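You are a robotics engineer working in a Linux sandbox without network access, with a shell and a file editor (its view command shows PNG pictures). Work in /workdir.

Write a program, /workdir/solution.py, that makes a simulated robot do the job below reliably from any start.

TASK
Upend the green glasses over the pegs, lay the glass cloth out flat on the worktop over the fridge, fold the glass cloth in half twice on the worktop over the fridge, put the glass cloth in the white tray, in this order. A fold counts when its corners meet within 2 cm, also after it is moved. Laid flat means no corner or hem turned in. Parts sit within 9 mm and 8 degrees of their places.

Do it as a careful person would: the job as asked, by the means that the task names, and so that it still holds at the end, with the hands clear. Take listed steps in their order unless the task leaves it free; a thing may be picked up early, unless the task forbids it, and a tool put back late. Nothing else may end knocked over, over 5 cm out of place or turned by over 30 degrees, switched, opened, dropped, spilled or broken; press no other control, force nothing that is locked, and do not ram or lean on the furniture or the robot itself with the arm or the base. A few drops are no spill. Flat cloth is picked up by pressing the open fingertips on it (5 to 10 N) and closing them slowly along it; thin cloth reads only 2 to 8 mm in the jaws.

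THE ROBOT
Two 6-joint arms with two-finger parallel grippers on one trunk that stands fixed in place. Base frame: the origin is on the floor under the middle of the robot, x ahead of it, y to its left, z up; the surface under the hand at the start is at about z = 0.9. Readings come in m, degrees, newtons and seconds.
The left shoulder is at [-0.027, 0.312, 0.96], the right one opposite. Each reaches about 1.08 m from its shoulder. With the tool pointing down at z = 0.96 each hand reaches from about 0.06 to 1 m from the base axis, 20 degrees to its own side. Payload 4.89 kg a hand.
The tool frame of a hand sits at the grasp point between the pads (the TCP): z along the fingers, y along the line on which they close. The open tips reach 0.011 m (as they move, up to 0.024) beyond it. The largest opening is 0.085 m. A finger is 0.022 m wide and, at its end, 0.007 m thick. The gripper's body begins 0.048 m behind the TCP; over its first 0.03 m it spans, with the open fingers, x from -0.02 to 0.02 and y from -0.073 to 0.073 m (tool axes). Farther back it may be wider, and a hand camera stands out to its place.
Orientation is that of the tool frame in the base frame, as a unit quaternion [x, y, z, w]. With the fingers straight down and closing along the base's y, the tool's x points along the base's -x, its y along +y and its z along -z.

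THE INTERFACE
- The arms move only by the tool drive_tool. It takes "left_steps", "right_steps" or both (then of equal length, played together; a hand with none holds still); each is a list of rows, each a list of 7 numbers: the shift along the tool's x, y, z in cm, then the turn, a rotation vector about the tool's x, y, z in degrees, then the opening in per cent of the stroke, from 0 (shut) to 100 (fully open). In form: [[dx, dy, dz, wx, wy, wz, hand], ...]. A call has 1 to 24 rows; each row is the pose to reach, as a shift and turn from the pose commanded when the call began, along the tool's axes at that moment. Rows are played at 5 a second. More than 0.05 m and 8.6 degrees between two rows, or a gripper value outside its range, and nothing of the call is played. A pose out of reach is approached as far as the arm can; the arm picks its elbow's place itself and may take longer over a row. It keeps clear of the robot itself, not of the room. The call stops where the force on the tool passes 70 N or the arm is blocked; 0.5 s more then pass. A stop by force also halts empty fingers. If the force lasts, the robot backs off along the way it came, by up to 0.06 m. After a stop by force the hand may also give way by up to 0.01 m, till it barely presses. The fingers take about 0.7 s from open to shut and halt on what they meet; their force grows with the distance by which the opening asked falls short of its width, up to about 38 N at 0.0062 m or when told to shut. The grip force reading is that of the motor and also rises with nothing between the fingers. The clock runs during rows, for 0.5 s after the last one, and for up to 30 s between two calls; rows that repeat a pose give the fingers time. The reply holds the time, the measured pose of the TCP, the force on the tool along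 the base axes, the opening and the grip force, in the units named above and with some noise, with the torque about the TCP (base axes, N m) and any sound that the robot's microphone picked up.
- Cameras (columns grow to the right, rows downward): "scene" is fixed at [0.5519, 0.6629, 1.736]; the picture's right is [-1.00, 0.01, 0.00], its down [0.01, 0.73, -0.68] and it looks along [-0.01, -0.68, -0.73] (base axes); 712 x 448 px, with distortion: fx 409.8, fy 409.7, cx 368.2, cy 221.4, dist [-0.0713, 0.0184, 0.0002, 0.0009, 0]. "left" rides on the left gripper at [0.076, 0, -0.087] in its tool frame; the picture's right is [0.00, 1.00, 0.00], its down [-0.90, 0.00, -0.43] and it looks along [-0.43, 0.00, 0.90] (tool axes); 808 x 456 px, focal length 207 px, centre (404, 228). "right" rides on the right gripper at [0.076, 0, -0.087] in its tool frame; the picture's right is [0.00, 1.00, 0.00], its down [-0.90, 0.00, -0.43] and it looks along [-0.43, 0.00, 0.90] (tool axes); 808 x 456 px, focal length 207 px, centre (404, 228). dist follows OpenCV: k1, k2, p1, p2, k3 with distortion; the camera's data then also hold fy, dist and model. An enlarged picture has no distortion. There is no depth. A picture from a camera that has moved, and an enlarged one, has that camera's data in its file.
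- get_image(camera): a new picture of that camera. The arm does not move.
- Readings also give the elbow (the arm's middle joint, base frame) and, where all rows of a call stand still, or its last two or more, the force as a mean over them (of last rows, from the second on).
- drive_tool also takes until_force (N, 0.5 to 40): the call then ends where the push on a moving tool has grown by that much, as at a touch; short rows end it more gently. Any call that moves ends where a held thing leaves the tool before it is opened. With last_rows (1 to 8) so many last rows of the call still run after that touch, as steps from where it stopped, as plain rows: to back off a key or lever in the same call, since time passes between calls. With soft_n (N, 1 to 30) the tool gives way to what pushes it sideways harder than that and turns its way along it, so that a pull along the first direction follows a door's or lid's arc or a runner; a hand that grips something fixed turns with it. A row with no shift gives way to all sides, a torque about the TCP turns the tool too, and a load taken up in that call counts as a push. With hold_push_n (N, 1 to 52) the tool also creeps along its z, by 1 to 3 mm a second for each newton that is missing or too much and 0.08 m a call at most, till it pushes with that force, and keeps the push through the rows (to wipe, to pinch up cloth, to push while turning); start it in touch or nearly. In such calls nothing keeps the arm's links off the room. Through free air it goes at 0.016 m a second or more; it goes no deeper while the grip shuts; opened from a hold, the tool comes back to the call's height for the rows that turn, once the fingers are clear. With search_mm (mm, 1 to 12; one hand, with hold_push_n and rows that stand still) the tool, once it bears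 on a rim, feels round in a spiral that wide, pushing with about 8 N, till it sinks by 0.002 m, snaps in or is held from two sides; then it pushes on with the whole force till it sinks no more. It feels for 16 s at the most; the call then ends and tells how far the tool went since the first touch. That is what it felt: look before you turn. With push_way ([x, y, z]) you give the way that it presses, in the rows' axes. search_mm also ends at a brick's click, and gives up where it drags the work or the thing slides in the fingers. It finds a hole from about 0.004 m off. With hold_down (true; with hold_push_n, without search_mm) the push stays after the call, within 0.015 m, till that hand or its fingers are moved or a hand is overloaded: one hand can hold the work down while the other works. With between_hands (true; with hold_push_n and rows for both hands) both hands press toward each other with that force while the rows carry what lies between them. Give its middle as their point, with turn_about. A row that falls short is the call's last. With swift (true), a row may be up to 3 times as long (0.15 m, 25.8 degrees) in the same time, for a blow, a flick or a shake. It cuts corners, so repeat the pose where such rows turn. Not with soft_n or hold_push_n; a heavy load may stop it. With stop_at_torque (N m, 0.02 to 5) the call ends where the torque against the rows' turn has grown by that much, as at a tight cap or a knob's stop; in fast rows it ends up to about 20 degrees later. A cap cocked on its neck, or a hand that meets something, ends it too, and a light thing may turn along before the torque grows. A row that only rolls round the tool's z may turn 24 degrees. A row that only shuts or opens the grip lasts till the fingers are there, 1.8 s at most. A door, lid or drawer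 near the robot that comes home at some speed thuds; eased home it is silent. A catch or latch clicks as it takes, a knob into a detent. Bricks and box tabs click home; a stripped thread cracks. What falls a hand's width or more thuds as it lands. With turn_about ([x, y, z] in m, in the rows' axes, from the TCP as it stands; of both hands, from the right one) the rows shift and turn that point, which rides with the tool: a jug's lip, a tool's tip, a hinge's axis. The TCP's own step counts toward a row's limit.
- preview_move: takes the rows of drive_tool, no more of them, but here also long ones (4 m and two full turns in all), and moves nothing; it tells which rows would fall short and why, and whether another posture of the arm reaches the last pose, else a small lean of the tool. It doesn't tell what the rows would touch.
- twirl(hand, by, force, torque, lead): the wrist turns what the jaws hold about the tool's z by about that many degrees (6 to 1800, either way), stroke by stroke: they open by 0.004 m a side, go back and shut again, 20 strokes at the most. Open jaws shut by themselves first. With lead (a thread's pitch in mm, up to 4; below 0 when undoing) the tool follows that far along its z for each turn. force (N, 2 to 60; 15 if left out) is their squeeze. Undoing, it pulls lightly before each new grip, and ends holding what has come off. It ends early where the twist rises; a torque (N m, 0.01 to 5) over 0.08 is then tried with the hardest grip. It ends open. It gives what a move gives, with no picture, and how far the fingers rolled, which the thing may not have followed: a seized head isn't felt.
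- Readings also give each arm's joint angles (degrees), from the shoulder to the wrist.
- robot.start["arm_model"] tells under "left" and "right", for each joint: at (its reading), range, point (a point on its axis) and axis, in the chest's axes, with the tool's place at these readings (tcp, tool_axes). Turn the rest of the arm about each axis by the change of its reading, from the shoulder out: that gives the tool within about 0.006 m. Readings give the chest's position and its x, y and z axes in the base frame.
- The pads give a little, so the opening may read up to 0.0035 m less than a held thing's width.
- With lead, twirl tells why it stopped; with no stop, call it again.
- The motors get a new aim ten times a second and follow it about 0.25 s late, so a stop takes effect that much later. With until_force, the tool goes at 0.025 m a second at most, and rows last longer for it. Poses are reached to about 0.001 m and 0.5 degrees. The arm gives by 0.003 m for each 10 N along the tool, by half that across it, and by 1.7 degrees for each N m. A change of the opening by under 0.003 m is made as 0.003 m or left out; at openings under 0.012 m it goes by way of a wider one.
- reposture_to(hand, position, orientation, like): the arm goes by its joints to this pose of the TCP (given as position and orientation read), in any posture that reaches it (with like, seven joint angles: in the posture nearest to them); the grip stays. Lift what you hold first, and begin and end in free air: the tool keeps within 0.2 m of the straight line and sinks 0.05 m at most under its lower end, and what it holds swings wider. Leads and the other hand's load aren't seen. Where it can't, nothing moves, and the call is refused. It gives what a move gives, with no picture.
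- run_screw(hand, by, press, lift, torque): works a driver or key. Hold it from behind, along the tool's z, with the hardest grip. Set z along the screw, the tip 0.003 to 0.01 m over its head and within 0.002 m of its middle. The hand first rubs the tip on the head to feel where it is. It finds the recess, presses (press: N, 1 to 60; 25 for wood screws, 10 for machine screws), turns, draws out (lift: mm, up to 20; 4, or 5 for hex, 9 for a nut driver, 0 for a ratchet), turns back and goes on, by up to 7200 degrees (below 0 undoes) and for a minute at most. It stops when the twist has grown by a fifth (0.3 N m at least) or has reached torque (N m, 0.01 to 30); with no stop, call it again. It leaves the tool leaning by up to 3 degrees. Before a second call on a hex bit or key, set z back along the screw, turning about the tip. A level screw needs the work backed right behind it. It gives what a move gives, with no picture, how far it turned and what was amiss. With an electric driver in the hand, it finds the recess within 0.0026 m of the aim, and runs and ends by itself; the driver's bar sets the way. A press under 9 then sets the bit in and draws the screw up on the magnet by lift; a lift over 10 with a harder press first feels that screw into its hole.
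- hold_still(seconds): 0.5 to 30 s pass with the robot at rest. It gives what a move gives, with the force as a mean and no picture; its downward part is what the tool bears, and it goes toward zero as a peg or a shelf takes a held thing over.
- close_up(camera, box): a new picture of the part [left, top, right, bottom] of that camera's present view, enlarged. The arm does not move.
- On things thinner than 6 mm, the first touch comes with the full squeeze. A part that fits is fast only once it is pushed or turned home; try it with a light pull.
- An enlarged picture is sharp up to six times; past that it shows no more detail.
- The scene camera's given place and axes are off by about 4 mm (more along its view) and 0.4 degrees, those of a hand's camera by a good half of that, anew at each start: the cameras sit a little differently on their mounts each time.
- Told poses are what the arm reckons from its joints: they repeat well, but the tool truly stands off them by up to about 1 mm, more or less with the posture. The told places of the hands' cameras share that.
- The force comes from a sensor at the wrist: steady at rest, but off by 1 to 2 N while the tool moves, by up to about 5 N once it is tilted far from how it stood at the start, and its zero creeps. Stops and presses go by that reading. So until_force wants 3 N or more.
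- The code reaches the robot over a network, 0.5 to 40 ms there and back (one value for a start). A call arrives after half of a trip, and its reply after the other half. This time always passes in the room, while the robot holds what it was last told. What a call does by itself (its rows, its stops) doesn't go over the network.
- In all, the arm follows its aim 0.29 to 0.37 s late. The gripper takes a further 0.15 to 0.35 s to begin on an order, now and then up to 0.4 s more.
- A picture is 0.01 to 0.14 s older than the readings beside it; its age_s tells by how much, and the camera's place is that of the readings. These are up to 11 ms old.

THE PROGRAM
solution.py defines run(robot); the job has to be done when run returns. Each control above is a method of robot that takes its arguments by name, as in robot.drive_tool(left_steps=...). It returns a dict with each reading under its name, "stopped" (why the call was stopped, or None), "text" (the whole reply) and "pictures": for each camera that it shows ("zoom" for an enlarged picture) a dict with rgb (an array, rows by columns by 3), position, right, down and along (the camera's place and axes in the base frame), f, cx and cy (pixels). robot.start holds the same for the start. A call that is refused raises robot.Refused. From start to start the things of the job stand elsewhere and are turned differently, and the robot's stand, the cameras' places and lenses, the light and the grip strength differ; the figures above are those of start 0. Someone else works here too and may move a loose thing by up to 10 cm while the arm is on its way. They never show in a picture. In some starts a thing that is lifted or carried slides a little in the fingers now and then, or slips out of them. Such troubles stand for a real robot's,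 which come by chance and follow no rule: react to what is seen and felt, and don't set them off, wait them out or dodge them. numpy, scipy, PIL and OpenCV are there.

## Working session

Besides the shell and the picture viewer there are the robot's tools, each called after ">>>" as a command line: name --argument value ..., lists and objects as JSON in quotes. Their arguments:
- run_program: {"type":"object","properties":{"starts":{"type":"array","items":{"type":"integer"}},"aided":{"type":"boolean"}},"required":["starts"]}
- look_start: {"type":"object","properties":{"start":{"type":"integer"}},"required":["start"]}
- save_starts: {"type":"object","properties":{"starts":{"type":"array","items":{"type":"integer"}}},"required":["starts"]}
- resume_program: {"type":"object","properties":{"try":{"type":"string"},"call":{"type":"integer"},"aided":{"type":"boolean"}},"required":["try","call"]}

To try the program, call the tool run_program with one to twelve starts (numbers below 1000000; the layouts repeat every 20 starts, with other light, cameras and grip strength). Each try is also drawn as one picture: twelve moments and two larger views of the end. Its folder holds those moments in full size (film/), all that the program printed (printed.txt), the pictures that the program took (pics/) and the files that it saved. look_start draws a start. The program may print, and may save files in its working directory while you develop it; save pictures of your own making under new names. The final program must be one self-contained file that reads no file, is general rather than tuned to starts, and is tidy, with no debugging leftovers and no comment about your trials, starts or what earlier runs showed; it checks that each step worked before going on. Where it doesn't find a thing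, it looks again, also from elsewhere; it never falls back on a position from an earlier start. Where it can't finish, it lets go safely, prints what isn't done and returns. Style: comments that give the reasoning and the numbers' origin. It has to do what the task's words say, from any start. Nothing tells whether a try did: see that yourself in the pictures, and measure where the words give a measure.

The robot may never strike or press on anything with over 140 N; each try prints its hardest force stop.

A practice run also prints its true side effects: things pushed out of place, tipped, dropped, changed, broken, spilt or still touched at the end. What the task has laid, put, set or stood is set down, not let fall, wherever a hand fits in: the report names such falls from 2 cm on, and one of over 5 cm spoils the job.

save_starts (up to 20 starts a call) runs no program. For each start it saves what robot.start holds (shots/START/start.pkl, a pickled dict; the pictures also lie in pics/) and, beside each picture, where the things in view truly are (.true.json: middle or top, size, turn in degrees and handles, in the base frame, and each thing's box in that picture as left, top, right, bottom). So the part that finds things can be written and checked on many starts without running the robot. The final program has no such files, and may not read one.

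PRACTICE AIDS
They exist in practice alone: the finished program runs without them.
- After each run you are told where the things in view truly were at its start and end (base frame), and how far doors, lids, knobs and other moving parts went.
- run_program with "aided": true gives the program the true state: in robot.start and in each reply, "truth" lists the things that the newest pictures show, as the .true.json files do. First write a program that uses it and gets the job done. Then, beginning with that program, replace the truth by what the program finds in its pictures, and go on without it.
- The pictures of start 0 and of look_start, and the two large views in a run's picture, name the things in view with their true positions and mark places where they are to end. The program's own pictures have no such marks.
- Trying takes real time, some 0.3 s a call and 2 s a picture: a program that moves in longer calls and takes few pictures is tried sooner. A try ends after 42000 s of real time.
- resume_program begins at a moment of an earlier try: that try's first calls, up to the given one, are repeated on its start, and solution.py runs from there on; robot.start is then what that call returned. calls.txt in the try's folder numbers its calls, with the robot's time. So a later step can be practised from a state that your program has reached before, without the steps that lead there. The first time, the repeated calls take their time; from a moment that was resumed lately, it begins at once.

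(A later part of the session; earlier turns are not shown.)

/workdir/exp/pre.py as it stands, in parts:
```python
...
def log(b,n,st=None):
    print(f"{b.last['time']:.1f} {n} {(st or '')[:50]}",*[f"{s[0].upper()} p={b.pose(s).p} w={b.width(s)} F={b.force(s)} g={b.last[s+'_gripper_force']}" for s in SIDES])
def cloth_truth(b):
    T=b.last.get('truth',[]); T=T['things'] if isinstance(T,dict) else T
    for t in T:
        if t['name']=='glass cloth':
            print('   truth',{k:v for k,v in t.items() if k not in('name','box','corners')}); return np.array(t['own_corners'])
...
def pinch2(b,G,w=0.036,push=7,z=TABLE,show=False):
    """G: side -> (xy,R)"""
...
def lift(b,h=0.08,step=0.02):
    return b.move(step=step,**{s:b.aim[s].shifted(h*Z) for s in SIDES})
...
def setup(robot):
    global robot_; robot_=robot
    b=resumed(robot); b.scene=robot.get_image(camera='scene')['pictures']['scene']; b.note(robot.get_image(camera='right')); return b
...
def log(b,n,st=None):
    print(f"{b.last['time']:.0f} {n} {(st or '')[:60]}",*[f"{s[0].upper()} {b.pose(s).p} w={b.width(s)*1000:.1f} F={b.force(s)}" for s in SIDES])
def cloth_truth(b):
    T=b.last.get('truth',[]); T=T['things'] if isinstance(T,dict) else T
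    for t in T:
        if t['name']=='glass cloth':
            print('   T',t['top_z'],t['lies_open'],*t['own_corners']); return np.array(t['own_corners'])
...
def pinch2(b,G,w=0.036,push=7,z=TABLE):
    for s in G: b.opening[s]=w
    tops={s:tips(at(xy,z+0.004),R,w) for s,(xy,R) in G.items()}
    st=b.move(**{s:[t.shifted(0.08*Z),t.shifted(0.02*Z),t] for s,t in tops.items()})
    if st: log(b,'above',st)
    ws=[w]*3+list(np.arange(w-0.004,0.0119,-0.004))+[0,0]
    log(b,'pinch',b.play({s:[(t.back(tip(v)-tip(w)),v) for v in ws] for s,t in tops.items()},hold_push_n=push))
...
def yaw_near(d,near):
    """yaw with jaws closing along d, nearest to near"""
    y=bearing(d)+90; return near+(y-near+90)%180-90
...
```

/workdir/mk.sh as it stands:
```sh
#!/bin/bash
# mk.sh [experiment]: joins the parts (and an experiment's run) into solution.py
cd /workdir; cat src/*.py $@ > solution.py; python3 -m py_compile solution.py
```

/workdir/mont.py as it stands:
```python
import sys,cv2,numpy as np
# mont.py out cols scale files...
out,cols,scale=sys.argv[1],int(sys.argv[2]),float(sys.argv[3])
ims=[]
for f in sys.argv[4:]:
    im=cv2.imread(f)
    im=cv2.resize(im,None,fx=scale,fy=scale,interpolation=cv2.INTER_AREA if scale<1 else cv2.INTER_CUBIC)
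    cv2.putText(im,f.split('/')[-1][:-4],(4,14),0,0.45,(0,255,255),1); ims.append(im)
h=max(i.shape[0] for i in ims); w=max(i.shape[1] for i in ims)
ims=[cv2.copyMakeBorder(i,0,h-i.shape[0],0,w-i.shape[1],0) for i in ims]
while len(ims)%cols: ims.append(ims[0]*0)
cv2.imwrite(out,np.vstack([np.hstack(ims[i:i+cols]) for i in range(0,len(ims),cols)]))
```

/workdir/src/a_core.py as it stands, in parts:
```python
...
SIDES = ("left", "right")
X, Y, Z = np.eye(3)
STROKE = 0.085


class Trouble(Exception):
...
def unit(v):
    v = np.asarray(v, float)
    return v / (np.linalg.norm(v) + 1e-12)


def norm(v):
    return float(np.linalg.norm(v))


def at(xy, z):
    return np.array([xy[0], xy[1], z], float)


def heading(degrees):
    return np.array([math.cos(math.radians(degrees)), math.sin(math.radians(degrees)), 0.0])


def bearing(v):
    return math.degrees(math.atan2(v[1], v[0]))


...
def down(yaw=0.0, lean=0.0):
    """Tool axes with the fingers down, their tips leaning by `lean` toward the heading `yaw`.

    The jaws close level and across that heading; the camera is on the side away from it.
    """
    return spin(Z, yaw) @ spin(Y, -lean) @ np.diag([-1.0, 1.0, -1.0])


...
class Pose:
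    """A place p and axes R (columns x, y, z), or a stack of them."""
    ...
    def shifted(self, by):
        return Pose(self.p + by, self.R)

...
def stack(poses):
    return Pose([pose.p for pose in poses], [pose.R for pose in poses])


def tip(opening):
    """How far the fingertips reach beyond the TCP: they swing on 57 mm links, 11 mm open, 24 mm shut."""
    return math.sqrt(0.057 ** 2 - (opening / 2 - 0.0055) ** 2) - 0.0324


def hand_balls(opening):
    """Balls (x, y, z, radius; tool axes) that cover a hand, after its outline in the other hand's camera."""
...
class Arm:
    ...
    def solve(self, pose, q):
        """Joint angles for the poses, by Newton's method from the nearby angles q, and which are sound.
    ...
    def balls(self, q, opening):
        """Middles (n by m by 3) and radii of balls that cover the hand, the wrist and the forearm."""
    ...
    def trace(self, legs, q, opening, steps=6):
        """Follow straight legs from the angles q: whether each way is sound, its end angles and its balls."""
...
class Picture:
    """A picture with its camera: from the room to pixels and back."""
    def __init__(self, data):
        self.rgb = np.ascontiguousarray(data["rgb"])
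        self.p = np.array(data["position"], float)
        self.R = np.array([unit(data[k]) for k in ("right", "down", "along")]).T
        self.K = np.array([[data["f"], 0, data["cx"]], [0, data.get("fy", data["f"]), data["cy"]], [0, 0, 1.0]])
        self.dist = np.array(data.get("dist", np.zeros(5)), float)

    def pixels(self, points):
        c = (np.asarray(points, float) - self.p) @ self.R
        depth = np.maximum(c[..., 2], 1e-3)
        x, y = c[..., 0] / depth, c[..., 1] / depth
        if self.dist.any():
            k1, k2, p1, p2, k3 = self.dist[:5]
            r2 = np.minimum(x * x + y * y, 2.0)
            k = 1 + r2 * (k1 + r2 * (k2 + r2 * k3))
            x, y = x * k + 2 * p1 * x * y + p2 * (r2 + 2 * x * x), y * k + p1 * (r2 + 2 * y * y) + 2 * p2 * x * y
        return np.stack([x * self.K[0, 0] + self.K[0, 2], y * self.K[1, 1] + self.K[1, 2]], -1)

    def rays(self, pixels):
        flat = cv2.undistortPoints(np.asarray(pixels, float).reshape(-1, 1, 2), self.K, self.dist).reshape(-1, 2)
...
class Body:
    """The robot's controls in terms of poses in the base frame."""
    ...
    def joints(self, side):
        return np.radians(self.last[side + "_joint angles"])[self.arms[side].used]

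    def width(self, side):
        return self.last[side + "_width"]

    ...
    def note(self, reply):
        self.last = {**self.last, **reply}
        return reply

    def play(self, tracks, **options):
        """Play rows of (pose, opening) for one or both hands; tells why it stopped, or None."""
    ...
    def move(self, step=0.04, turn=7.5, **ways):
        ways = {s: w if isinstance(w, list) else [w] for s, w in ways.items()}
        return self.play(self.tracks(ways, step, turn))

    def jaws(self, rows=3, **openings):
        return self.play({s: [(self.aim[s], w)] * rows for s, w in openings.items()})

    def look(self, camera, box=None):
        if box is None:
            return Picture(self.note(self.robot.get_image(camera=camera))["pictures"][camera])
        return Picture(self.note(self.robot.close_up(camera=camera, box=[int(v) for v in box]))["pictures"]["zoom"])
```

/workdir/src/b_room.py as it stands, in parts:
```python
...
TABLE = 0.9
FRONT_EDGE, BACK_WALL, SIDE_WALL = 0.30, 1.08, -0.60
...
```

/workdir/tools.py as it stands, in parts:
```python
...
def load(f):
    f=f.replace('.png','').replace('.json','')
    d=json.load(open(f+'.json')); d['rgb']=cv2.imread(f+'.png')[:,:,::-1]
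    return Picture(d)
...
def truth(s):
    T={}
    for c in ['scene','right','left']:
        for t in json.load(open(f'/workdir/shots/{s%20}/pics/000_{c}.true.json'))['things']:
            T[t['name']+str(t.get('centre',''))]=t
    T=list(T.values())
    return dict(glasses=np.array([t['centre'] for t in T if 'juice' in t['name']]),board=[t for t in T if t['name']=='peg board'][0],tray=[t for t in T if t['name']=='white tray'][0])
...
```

View /workdir/v/a.png

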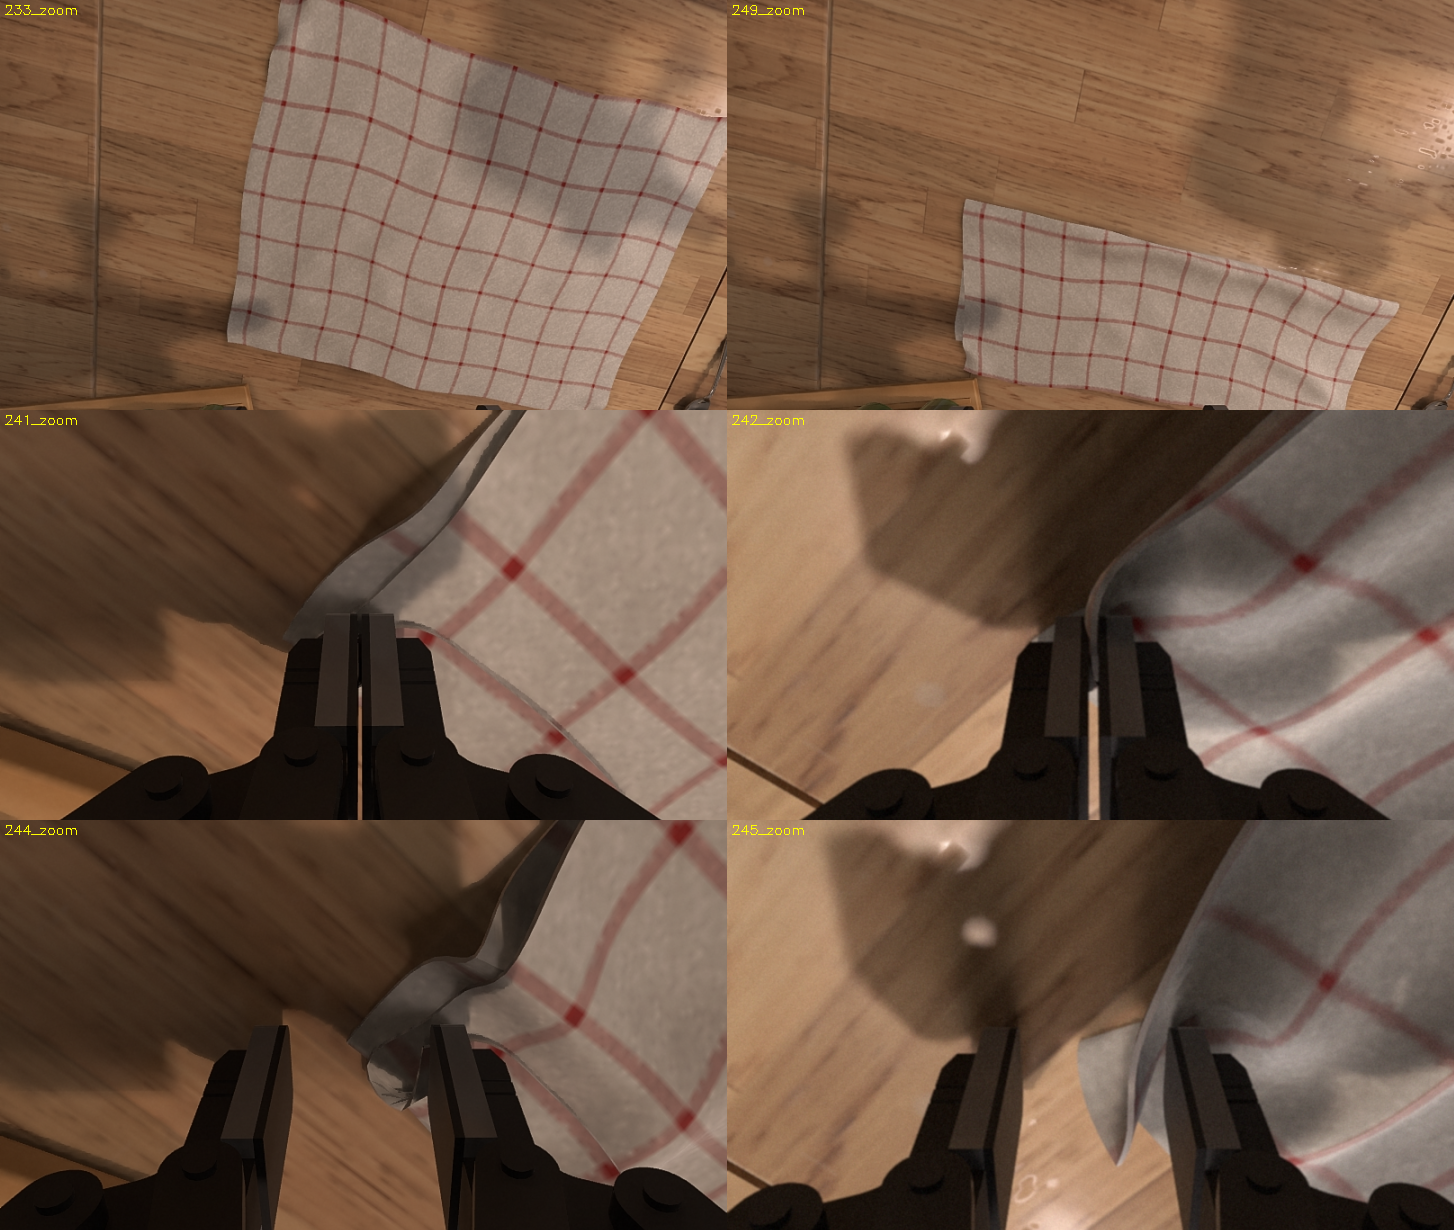

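```bash
cd /workdir && cat > t_two.py <<'EOF'
from tools import *
import types
s=pickle.load(open('shots/0/start.pkl','rb'))
b=Body(types.SimpleNamespace(start=s))
def tips(p,R,w=0.0): return Pose(np.array(p)-R[:,2]*tip(w),R)
def arc(a,c,y0,y1,l0=0,l1=0,h=0.13):
    return [tips(at(np.array(a)+(np.array(c)-a)*(1-math.cos(t))/2,.905+h*math.sin(t)),down(y0+(y1-y0)*(1-math.cos(t))/2,l0+(l1-l0)*t/np.pi)) for t in np.linspace(0,np.pi,9)]
def follow(side,poses):
    A=b.arms[side]; q=b.joints(side)[None]
    ok,q,_=A.trace([stack([poses[0].shifted(.15*Z)]),stack([poses[0]])],q,0.0,steps=10)
    out=[];oks=[]
    for p in poses:
        ok,q,_=A.trace([stack([p])],q,0.0,steps=3); oks.append(ok[0]); m,r=A.balls(q,0.03); out.append(m[0])
    return np.array(oks),np.array(out),r
def test(L,R):
    ol,ml,r=follow('left',L); o2,mr,_=follow('right',R)
    d=np.linalg.norm(ml[:,:,None]-mr[:,None],axis=-1)-r[:,None]-r[None]
    return ol.all() and o2.all(), np.round(d.min((1,2))*1000)
if __name__=='__main__':
  for x0 in (.35,.40):
   for cy in (0.0,.06,.11):
    for far in SIDES:
      # fold from +y to -y, diagonal pinches
      n0,n1=(x0+.01,cy+.21),(x0+.025,cy-.195); f0,f1=(x0+.31,cy+.21),(x0+.295,cy-.195)
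      best=None
      for yn in (45,-135):
       for yf in (-45,135):
        for ln in (0,):
         N=arc(n0,n1,yn,yn-90); F=arc(f0,f1,yf,yf+90)
         ok,d=test(F,N) if far=='left' else test(N,F)
         if best is None or (ok,d.min())>best[:2]: best=(ok,d.min(),yn,yf,d)
      print(x0,cy,'far',far,best)
EOF
python3 t_two.py
```

```text
0.35 0.0 far left (np.True_, np.float64(94.0), 45, -45, array([94., 95., 97., 96., 96., 97., 97., 98., 98.]))
0.35 0.0 far right (np.False_, np.float64(70.0), 45, -45, array([127., 125., 118., 109.,  97.,  86.,  77.,  72.,  70.]))
0.35 0.06 far left (np.True_, np.float64(71.0), 45, -45, array([71., 71., 85., 93., 92., 92., 93., 93., 94.]))
0.35 0.06 far right (np.False_, np.float64(73.0), 45, -45, array([118., 118., 123., 113., 102.,  90.,  81.,  75.,  73.]))
0.35 0.11 far left (np.True_, np.float64(51.0), 45, -45, array([51., 51., 64., 89., 88., 88., 88., 89., 89.]))
0.35 0.11 far right (np.False_, np.float64(76.0), 45, -45, array([111., 108., 108., 117., 106.,  94.,  84.,  78.,  76.]))
0.4 0.0 far left (np.True_, np.float64(90.0), 45, -45, array([90., 91., 96., 95., 94., 95., 95., 95., 95.]))
0.4 0.0 far right (np.False_, np.float64(69.0), 45, -45, array([121., 117., 116., 107.,  96.,  85.,  76.,  71.,  69.]))
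0.4 0.06 far left (np.True_, np.float64(68.0), 45, -45, array([68., 68., 82., 92., 91., 90., 90., 90., 91.]))
0.4 0.06 far right (np.False_, np.float64(72.0), 45, -45, array([101.,  98., 101., 111., 100.,  89.,  80.,  74.,  72.]))
0.4 0.11 far left (np.True_, np.float64(49.0), 45, -45, array([50., 49., 62., 86., 88., 87., 87., 87., 87.]))
0.4 0.11 far right (np.False_, np.float64(75.0), 45, -45, array([100.,  97.,  93.,  92., 103.,  92.,  83.,  77.,  75.]))
```

```bash
cd /workdir
cat > exp/e4.py <<'EOF'
def arc(a,c,y0,y1,h=0.115,z=0.912,z0=0.902):
    return [tips(at(a+(c-a)*(1-math.cos(t))/2,z0+(z-z0)*t/np.pi+h*math.sin(t)),down(y0+(y1-y0)*(1-math.cos(t))/2)) for t in np.linspace(0,np.pi,9)[1:]]
def crop(b,s): b.look(s,[264,160,544,318])
def inward(Q,i):
    return unit(unit(at(Q[(i+1)%4]-Q[i],0))+unit(at(Q[i-1]-Q[i],0)))
def fold(b,Q,moves,near,s=0.014,w=0.044,r=0.034,z=0.912,sweep=0.045):
    """Q: outline corners; moves: side->(from,to)"""
    G,ways,out={}, {}, {}
    for side,(i,j) in moves.items():
        d0,d1=inward(Q,i),inward(Q,j); y0=yaw_near(d0,near[side])
        y1=y0+(bearing(-d1)-bearing(d0)+180)%360-180
        p0,p1=Q[i]+s*d0,Q[j]+r*d1
        G[side]=(p0,down(y0)); ways[side]=arc(p0,p1,y0,y1,h=0.4*norm(p1-p0),z=z); out[side]=-d1
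        print(side,p0,p1,y0,y1)
    b.move(**{k:Pose(at(p,1.1),R) for k,(p,R) in G.items()})
    pinch2(b,G,w=w); cloth_truth(b)
    log(b,'fold',b.move(step=0.02,**ways))
    crop(b,'right'); crop(b,'left'); cloth_truth(b)
    b.jaws(left=0.025,right=0.025); crop(b,'right'); crop(b,'left'); cloth_truth(b)
    log(b,'sweep',b.move(step=0.01,**{k:b.aim[k].shifted(out[k]*sweep-0.003*Z) for k in moves})); lift(b,0.12,0.04)
def survey(b,c=(0.53,0.09)):
    b.opening['left']=b.opening['right']=0.085
    b.move(left=Pose([0.5,0.42,1.2],down(0,0)))
    b.move(right=Pose([c[0]+0.14,c[1]-0.02,1.2],down(0,-15)))
    b.look('right',[172,0,636,262]); return cloth_truth(b)
def run(robot):
    b=setup(robot); C=cloth_truth(b)
    # C: 0 near-left, 1 near-right, 2 far-right, 3 far-left
    b.move(right=Pose([0.44,-0.1,1.15],down()))
    b.move(left=Pose([0.68,0.1,1.15],down()))
    fold(b,C,dict(left=(2,3),right=(1,0)),dict(left=0,right=0))
    C=survey(b,(0.57,0.15))
EOF
./mk.sh exp/pre.py exp/e4.py; python3 -c "
from tools import *
print(truth(0))"; sed -n 228,236p runs/013_start0/calls.txt | cut -c1-150
```

```text
{'glasses': array([[ 0.638, -0.128,  0.97 ],
       [ 0.671, -0.285,  0.97 ],
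       [ 0.689, -0.37 ,  0.97 ],
       [ 0.68 , -0.442,  0.97 ],
       [ 0.675, -0.522,  0.97 ]]), 'board': {'name': 'peg board', 'centre': [0.861, -0.254, 0.947], 'size': [0.36, 0.08, 0.095], 'yaw': -72.0, 'tilt': 0, 'foot_top_z': [0.9, 0.995], 'box': [296, 309, 385, 363]}, 'tray': {'name': 'white tray', 'centre': [0.454, -0.483, 0.915], 'size': [0.265, 0.2, 0.03], 'yaw': -1.0, 'tilt': 0, 'foot_top_z': [0.9, 0.93], 'box': [86, 132, 249, 261]}}
```

>>> resume_program --try "runs/013_start0" --call 233 --aided true

```text
refused: call: 1 to 208 in that try
```

```bash
cd /workdir && tail -40 runs/013_start0/calls.txt | cut -c1-150
```

```text
169 316.8 s get_image
170 318.7 s drive_tool
171 320.3 s drive_tool
172 322.9 s drive_tool
173 322.9 s close_up
174 322.9 s get_image
175 323.0 s get_image
176 323.0 s get_image
177 325.3 s drive_tool
178 328.1 s drive_tool
179 338.9 s drive_tool
180 342.6 s drive_tool
181 343.6 s drive_tool
182 345.4 s drive_tool
183 346.4 s hold_still
184 346.5 s get_image
185 351.9 s drive_tool
186 353.6 s drive_tool
187 353.6 s close_up
188 355.4 s drive_tool
189 355.4 s close_up
190 357.1 s drive_tool
191 358.7 s drive_tool
192 360.9 s drive_tool
193 361.0 s close_up
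194 363.6 s drive_tool
195 365.6 s drive_tool
196 374.4 s drive_tool
197 374.5 s get_image
198 379.9 s drive_tool
199 380.7 s drive_tool
200 380.8 s close_up
201 380.8 s close_up
202 382.6 s drive_tool
203 382.7 s close_up
204 382.7 s close_up
205 384.3 s drive_tool
206 386.2 s drive_tool
207 389.4 s drive_tool
208 389.4 s close_up
```

>>> resume_program --try "runs/013_start0" --call 193 --aided true

```text
start 0: the program ran to its end; ended at 396 s after 19 calls; force stops 0; side effects: none; picture: runs/014_start0/film.png
truly, at the start (base frame, m): peg board middle [0.861, -0.254, 0.947], turned -72.0 degrees; green juice glass middle [0.638, -0.128, 0.97], turned -93.0 degrees; green juice glass middle [0.671, -0.285, 0.97], turned -112.0 degrees; green juice glass middle [0.689, -0.37, 0.97], turned -83.0 degrees; green juice glass middle [0.68, -0.442, 0.97], turned -90.0 degrees; green juice glass middle [0.675, -0.522, 0.97], turned -99.0 degrees; glass cloth middle [0.473, -0.271, 0.916], its own corners [[0.364, -0.347, 0.901], [0.594, -0.361, 0.903], [0.588, -0.199, 0.901], [0.357, -0.215, 0.901]], 28% lying open; worktop over the fridge top [0.57, 0.06, 0.9], turned -90.0 degrees; cloth tray top [0.454, -0.483, 0.904], turned -1.0 degrees; white tray middle [0.454, -0.483, 0.915], turned -1.0 degrees
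truly, at the end (base frame, m): peg board middle [0.86, -0.254, 0.947], turned -72.0 degrees; green juice glass middle [0.817, -0.118, 0.986], turned -147.0 degrees; green juice glass middle [0.838, -0.186, 0.986], turned -127.0 degrees; green juice glass middle [0.904, -0.384, 0.986], turned -27.0 degrees; green juice glass middle [0.883, -0.32, 0.986], turned 140.0 degrees; green juice glass middle [0.862, -0.252, 0.986], turned 161.0 degrees; glass cloth middle [0.565, 0.206, 0.903], its own corners [[0.418, 0.316, 0.901], [0.417, 0.315, 0.917], [0.718, 0.314, 0.901], [0.727, 0.279, 0.901]], 52% lying open; worktop over the fridge top [0.57, 0.06, 0.9], turned -90.0 degrees; small wine glass middle [0.62, 0.495, 0.976], turned -90.0 degrees; teaspoon middle [0.65, 0.415, 0.907], turned -4.0 degrees; dimpled highball glass middle [0.625, 0.61, 0.968], turned -70.0 degrees; kitchen scale tare button middle [0.864, 0.205, 0.919], slid to -0.0 (shut 0.0, open 0.002); coaster middle [0.765, 0.53, 0.903], turned -82.0 degrees; kettle switch middle [0.834, 0.492, 0.938], turned to 0.0 degrees (shut 0.0, open 14.0); mug middle [0.645, 0.725, 0.947], turned -160.0 degrees
truly, parts that move: kitchen scale tare button slides from 0 (shut) to 2 (open) mm: -0 at the start, -0 to -0 on the way, -0 at the end; fridge wall switch turns from 0 (shut) to 14 (open) degrees: -0 at the start, -0 to -0 on the way, -0 at the end; kettle switch turns from 0 (shut) to 14 (open) degrees: 0 at the start, 0 to 0 on the way, 0 at the end
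   T 0.91 0.99 [0.415, 0.318, 0.901] [0.42, -0.112, 0.901] [0.725, -0.12, 0.907] [0.723, 0.305, 0.901]
left [ 0.715 -0.11   0.907] [0.699 0.281 0.901] 44.38356479582751 -46.073634299766525
right [ 0.43  -0.102  0.901] [0.439 0.294 0.901] -45.418147822730646 44.12465308156965
379 pinch  L [ 0.714 -0.111  0.925] w=2.0 F=[-4.2  2.1  7.1] R [ 0.432 -0.102  0.926] w=2.7 F=[5.5 0.2 6.6]
   T 0.912 0.98 [0.415, 0.305, 0.901] [0.431, -0.102, 0.902] [0.713, -0.111, 0.904] [0.721, 0.289, 0.901]
386 fold  L [0.7   0.282 0.934] w=2.0 F=[-0.3  0.   2.8] R [0.435 0.293 0.932] w=2.7 F=[0.  0.4 0.8]
   T 0.918 0.51 [0.418, 0.315, 0.901] [0.435, 0.295, 0.907] [0.701, 0.28, 0.915] [0.727, 0.279, 0.901]
   T 0.928 0.52 [0.418, 0.315, 0.901] [0.433, 0.295, 0.916] [0.707, 0.291, 0.928] [0.727, 0.279, 0.901]
390 sweep  L [0.734 0.313 0.93 ] w=25.4 F=[ 0.4  0.8 -0.3] R [0.404 0.325 0.929] w=25.0 F=[0.3 0.1 0.2]
   T 0.918 0.52 [0.418, 0.316, 0.901] [0.417, 0.315, 0.917] [0.718, 0.314, 0.901] [0.727, 0.279, 0.901]
```

```bash
cd /workdir && python3 mont.py v/a.png 3 0.65 $(ls runs/014_start0/pics/*zoom.png) runs/014_start0/film/$(ls runs/014_start0/film | sed -n 6p); ls runs/014_start0/film
```

```text
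00_323s.png
01_323s.png
02_343s.png
03_343s.png
04_361s.png
05_361s.png
06_361s.png
07_361s.png
08_384s.png
09_384s.png
10_396s.png
11_396s.png
```

View /workdir/v/a.png

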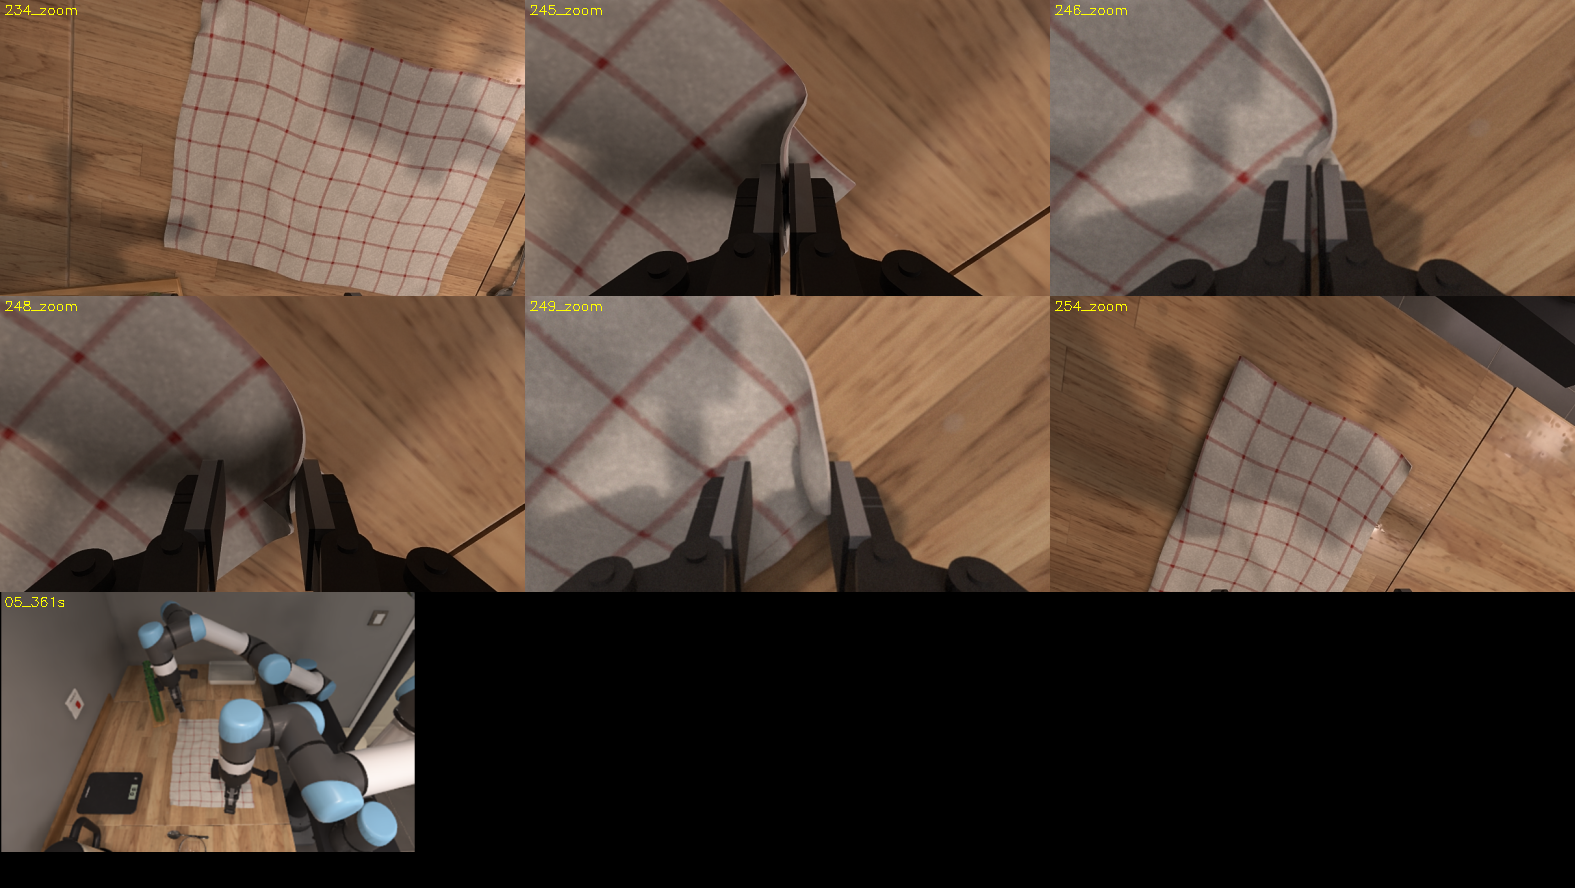

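```bash
cd /workdir && cat > t_c.py <<'EOF'
from tools import *
fs=['runs/014_start0/pics/234_zoom','runs/013_start0/pics/249_zoom','runs/014_start0/pics/249_zoom']+[f'shots/{s}/pics/000_right' for s in (3,7,12)]
rows=[]
for f in fs:
    P=load(f); im=cv2.resize(P.rgb,(520,293),interpolation=cv2.INTER_AREA).astype(np.float32)
    g=cv2.GaussianBlur(im,(0,0),0.8)+4
    u=np.log(g[...,1]/g[...,2]); w=np.log(g[...,0]/g[...,1])
    cm=lambda a,lo,hi: cv2.applyColorMap(np.clip((a-lo)/(hi-lo)*255,0,255).astype(np.uint8),cv2.COLORMAP_JET)
    rows.append(np.hstack([im[...,::-1].astype(np.uint8),cm(u,-.1,.6),cm(w,-.1,.6)]))
cv2.imwrite('v/a.png',np.vstack(rows))
EOF
python3 t_c.py
```

```text
(no output)
```

View /workdir/v/a.png

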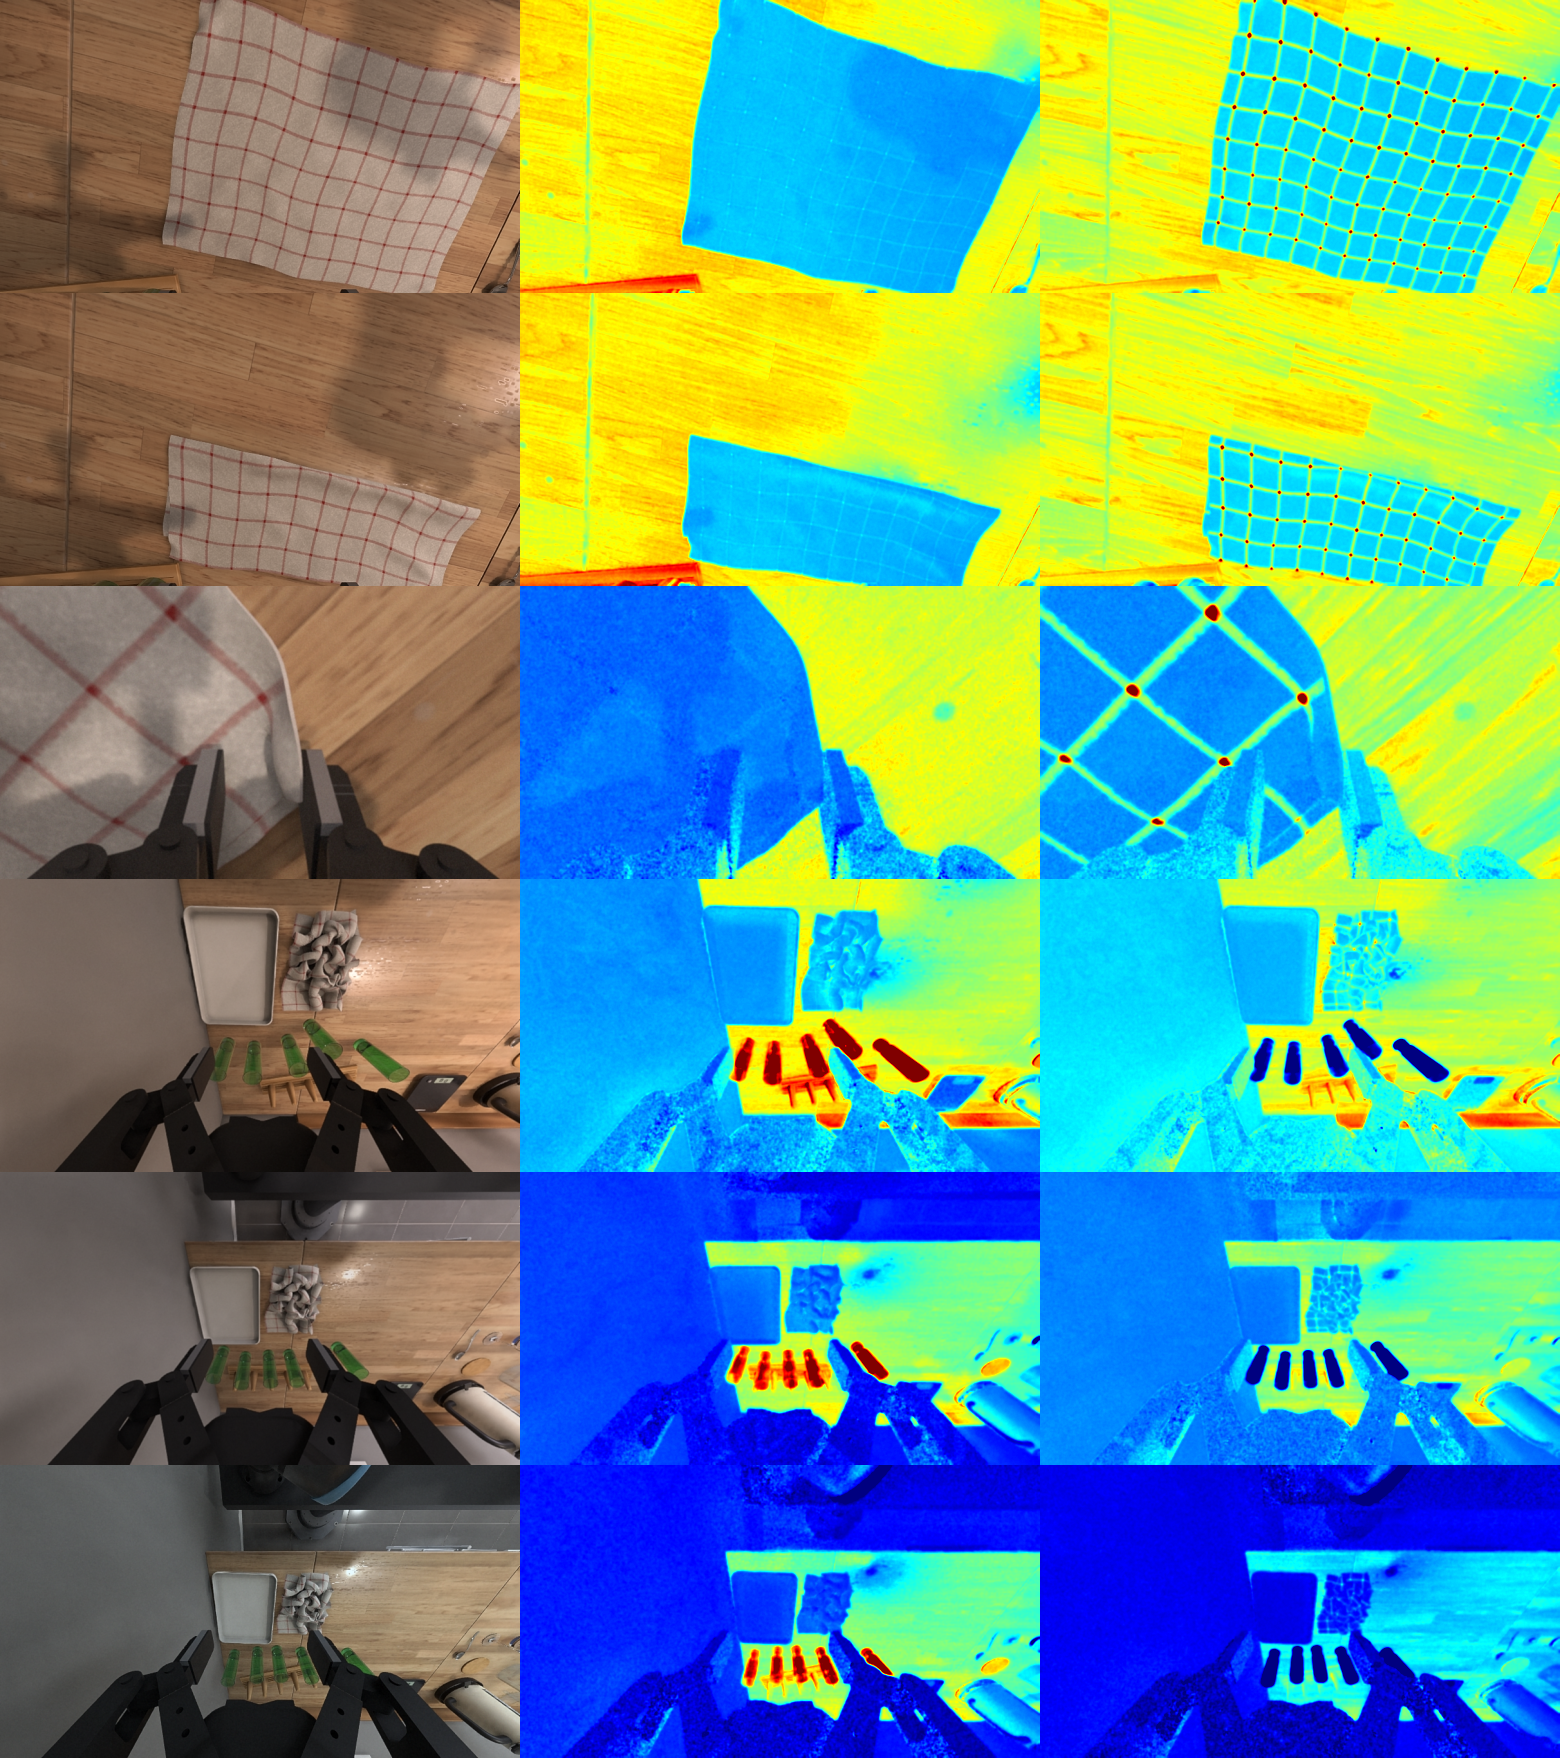

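```bash
cd /workdir && cat > src/c_sight.py <<'EOF'


class Map:
    """A level patch of the room as a raster: rows run along x, columns along y."""

    def __init__(self, xs, ys, cell=0.001):
        self.origin, self.cell = np.array([xs[0], ys[0]], float), cell
        self.xy = np.stack(np.meshgrid(np.arange(*xs, cell), np.arange(*ys, cell), indexing="ij"), -1)

    @classmethod
    def around(cls, xy, half, cell=0.001):
        return cls((xy[0] - half, xy[0] + half), (xy[1] - half, xy[1] + half), cell)

    def places(self, cells):
        return self.origin + self.cell * np.asarray(cells, float)

    def sample(self, picture, image, z):
        """A picture-sized image as it falls on this map at the height z; NaN where it is not seen."""
        points = np.concatenate([self.xy, np.full(self.xy.shape[:2] + (1,), z)], -1)
        pixels = picture.pixels(points).astype(np.float32)
        image = np.where(picture.hidden, np.nan, image).astype(np.float32)
        return cv2.remap(image, pixels[..., 0], pixels[..., 1], cv2.INTER_LINEAR, borderValue=np.nan)

    def disc(self, radius):
        size = 2 * round(radius / self.cell) + 1
        return cv2.getStructuringElement(cv2.MORPH_ELLIPSE, (size, size))


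def tones(picture, blur=0.8):
    """Brightness, yellowness and redness as logarithms, so that shadows leave the last two alone."""
    red, green, blue = np.log(cv2.GaussianBlur(picture.rgb.astype(np.float32), (0, 0), blur) + 4).transpose(2, 0, 1)
    return green, green - blue, red - green


def paleness(picture, area, z=TABLE + 0.002):
    """0 on the wood and about 1 on the cloth and the tray, which are 0.25 less yellow under any light."""
    yellow = tones(picture)[1]
    bare = Map((FRONT_EDGE + 0.02, 0.8), (-0.38, 0.38), 0.005).sample(picture, yellow, TABLE)
    wood = np.nanpercentile(bare, 80) if np.isfinite(bare).any() else np.nan
    return (wood - area.sample(picture, yellow, z)) / 0.25


def outline_of(mask, area):
    """The outline of a mask's largest patch, anticlockwise from above, in metres."""
    contours = cv2.findContours(mask.astype(np.uint8), cv2.RETR_EXTERNAL, cv2.CHAIN_APPROX_NONE)[0]
    if not contours:
        return None
    points = area.places(max(contours, key=cv2.contourArea)[:, 0, ::-1])
    return points if cv2.contourArea(points.astype(np.float32), True) > 0 else points[::-1]


def line_through(points):
    along_x, along_y, x, y = cv2.fitLine(points.astype(np.float32), cv2.DIST_L1, 0, 1e-4, 1e-3).ravel()
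    return np.array([x, y], float), np.array([along_x, along_y], float)


class Corner:
    """A corner of an outline: where its two edges meet if drawn on, and how far the outline stays short of that."""

    def __init__(self, outline, outward):
        self.tip = outline[np.argmax(outline @ outward[:2])]
        self.p, self.inward, self.blunt, self.angle = self.tip, -outward[:2], 0.0, 90.0
        off = outline - self.tip
        far, hand = np.linalg.norm(off, axis=1), off @ [-outward[1], outward[0]]
        edges = [outline[(far > 0.02) & (far < 0.075) & (s * hand > 0)] for s in (1, -1)]
        if min(map(len, edges)) < 15:
            self.blunt = np.inf
            return
        (a, u), (b, v) = map(line_through, edges)
        u, v = u * np.sign(u @ (a - self.tip)), v * np.sign(v @ (b - self.tip))
        self.angle = math.degrees(math.acos(np.clip(u @ v, -1, 1)))
        if not 55 < self.angle < 130:
            self.blunt = np.inf
            return
        self.p, self.inward = a + u * np.linalg.solve(np.c_[u, -v], b - a)[0], unit(u + v)
        self.blunt = float((self.tip - self.p) @ self.inward)


class Sheet:
    """The cloth as it lies: its outline, its area and the corners at the four ends of its diagonals."""

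    def __init__(self, outline):
        self.outline = outline
        self.area = cv2.contourArea(outline.astype(np.float32))
        self.middle, _, angle = cv2.minAreaRect(outline.astype(np.float32))
        self.yaw = (angle + 45) % 90 - 45
        # Anticlockwise: near left, near right, far right, far left.
        self.corners = [Corner(outline, heading(self.yaw + 135 + 90 * i)) for i in range(4)]
        self.sides = [norm(self.corners[(i + 1) % 4].p - self.corners[i].p) for i in range(4)]


def find_sheet(pictures, area):
    """The cloth's outline in the first picture; the others rule out the lamp's glare, which moves with the camera."""
    pale = [paleness(picture, area) for picture in pictures]
    possible = np.ones(area.xy.shape[:2], bool)
    for view in pale[1:]:
        possible &= cv2.dilate((~(view < 0.55)).astype(np.uint8), area.disc(0.004)) > 0
    first = pale[0]
    for view in pale[1:]:
        first = np.where(np.isnan(first), view, first)
    mask = cv2.morphologyEx(((first > 0.55) & possible).astype(np.uint8), cv2.MORPH_OPEN, area.disc(0.002))
    outline = outline_of(mask, area)
    return None if outline is None or len(outline) < 100 else Sheet(outline)
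EOF
python3 - <<'EOF'
import re
s=open('/workdir/src/a_core.py').read()
s=s.replace('''        self.dist = np.array(data.get("dist", np.zeros(5)), float)
''','''        self.dist = np.array(data.get("dist", np.zeros(5)), float)
        self.hidden = np.zeros(self.rgb.shape[:2], bool)

    def hide(self, middles, radii):
        """Mark what lies behind these balls."""
        mask = self.hidden.astype(np.uint8)
        for middle, radius in zip(middles, radii):
            ray = middle - self.p
            side = unit(np.cross(ray, self.R[:, 0]))
            rim = middle + radius * (RING[:, :1] * side + RING[:, 1:] * unit(np.cross(ray, side)))
            if ((rim - self.p) @ self.R[:, 2]).min() > 0.005:
                cv2.fillConvexPoly(mask, np.round(self.pixels(rim)).astype(np.int32), 1)
        self.hidden = mask > 0
''')
s=s.replace('''STROKE = 0.085
''','''STROKE = 0.085
RING = np.array([(math.cos(a), math.sin(a)) for a in np.radians(np.arange(0, 360, 10))])
''')
old=s[s.index('    def look(self'):]
s=s.replace(old,'''    def look(self, side, box=None):
        """A picture from a hand's camera, enlarged if a box is given, with that hand masked out."""
        if box is None:
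            data = self.note(self.robot.get_image(camera=side))["pictures"][side]
        else:
            data = self.note(self.robot.close_up(camera=side, box=[int(v) for v in box]))["pictures"]["zoom"]
        picture = Picture(data)
        if side in SIDES:
            hand, balls = self.pose(side), hand_balls(min(STROKE, self.width(side)))
            picture.hide(hand.p + balls[:, :3] @ hand.R.T, balls[:, 3] + 0.003)
        return picture
''')
open('/workdir/src/a_core.py','w').write(s)
EOF
cat > exp/e5.py <<'EOF'
WT=Map((0.305,0.82),(-0.26,0.40))
def arc(a,c,y0,y1,h,z,z0=0.902,ts=None):
    ts=np.linspace(0,np.pi,9)[1:] if ts is None else ts
    return [tips(at(a+(c-a)*(1-math.cos(t))/2,z0+(z-z0)*t/np.pi+h*math.sin(t)),down(y0+(y1-y0)*(1-math.cos(t))/2)) for t in ts]
def crop(b,s): return b.look(s,[264,160,544,318])
def pinch3(b,G,w=0.044,push=7,z=TABLE):
    """G: side -> (hold point xy, inward, R); the inner finger stays on the hold point"""
    def pose(s,v):
        p,d,R=G[s]; return tips(at(p-d*v/2,z+0.004),R,v)
    for s in G: b.opening[s]=w
    st=b.move(**{s:[pose(s,w).shifted(0.08*Z),pose(s,w).shifted(0.02*Z),pose(s,w)] for s in G})
    if st: log(b,'above',st)
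    ws=[w]*3+list(np.arange(w-0.004,0.0119,-0.004))+[0,0]
    log(b,'pinch',b.play({s:[(pose(s,v),v) for v in ws] for s in G},hold_push_n=push))
def survey(b,cy=0.09):
    b.opening['left']=b.opening['right']=0.0
    log(b,'survey',b.move(left=Pose([0.56,cy+0.16,1.24],down(0,0)),right=Pose([0.54,cy-0.17,1.22],down(0,0))))
    P=[b.look(s,[184,20,624,268]) for s in SIDES]
    for Q in (P,P[::-1]):
        S=find_sheet(Q,WT); print('   S',round(S.area/.44/.32,3),np.round(S.sides,3),*[f"{c.p} b{c.blunt*1000:.0f} a{c.angle:.0f}" for c in S.corners])
    cloth_truth(b); return find_sheet(P,WT)
def fold(b,S,moves,near,hold=0.034,w=0.044,r=0.034,z=0.912,sweep=0.04,own=None):
    G,P={}, {}
    for side,(i,j) in moves.items():
        c0,c1=S.corners[i],S.corners[j]; y0=yaw_near(c0.inward,near[side])
        y1=y0+(bearing(-c1.inward)-bearing(c0.inward)+180)%360-180
        G[side]=(c0.p+hold*c0.inward,c0.inward,down(y0)); P[side]=[G[side][0],c1.p+r*c1.inward,y0,y1,0.4*norm(c1.p-c0.p)-0.02,z]
    b.move(**{k:Pose(at(p,1.1),R) for k,(p,d,R) in G.items()})
    pinch3(b,G,w=w); cloth_truth(b)
    log(b,'fold a',b.move(step=0.02,**{k:arc(*P[k],ts=np.pi*np.arange(1,7)/8) for k in moves}))
    for k in SIDES: b.look(k)
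    C=cloth_truth(b)
    for k,(i,j) in moves.items():
        if own and own.get(k) is not None: P[k][1]=C[own[k]][:2]+r*S.corners[j].inward
    log(b,'fold b',b.move(step=0.015,**{k:arc(*P[k],ts=np.pi*np.array([7,8])/8) for k in moves}))
    crop(b,'right'); crop(b,'left'); cloth_truth(b)
    b.jaws(left=0.02,right=0.02)
    out={k:-at(S.corners[j].inward,0) for k,(i,j) in moves.items()}
    log(b,'sweep',b.move(step=0.01,**{k:b.aim[k].shifted(out[k]*sweep-0.003*Z) for k in moves}))
    log(b,'press',b.play({k:[(b.aim[k].shifted(-0.003*Z),0.02)]*4 for k in moves},hold_push_n=4))
    crop(b,'right'); crop(b,'left'); cloth_truth(b)
    lift(b,0.15,0.04)
def run(robot):
    b=setup(robot)
    S=survey(b)
    b.move(right=Pose([0.44,-0.1,1.15],down()))
    b.move(left=Pose([0.68,0.1,1.15],down()))
    fold(b,S,dict(left=(2,3),right=(1,0)),dict(left=0,right=0),own=dict(left=3,right=0))
    b.move(right=Pose([0.44,-0.05,1.15],down()))
    S=survey(b)
    fold(b,S,dict(left=(0,3),right=(1,2)),dict(left=0,right=0),own=dict(left=3),hold=0.038,r=0.038,w=0.048,z=0.915)
    S=survey(b)
EOF
./mk.sh exp/pre.py exp/e5.py
```

```text
(no output)
```

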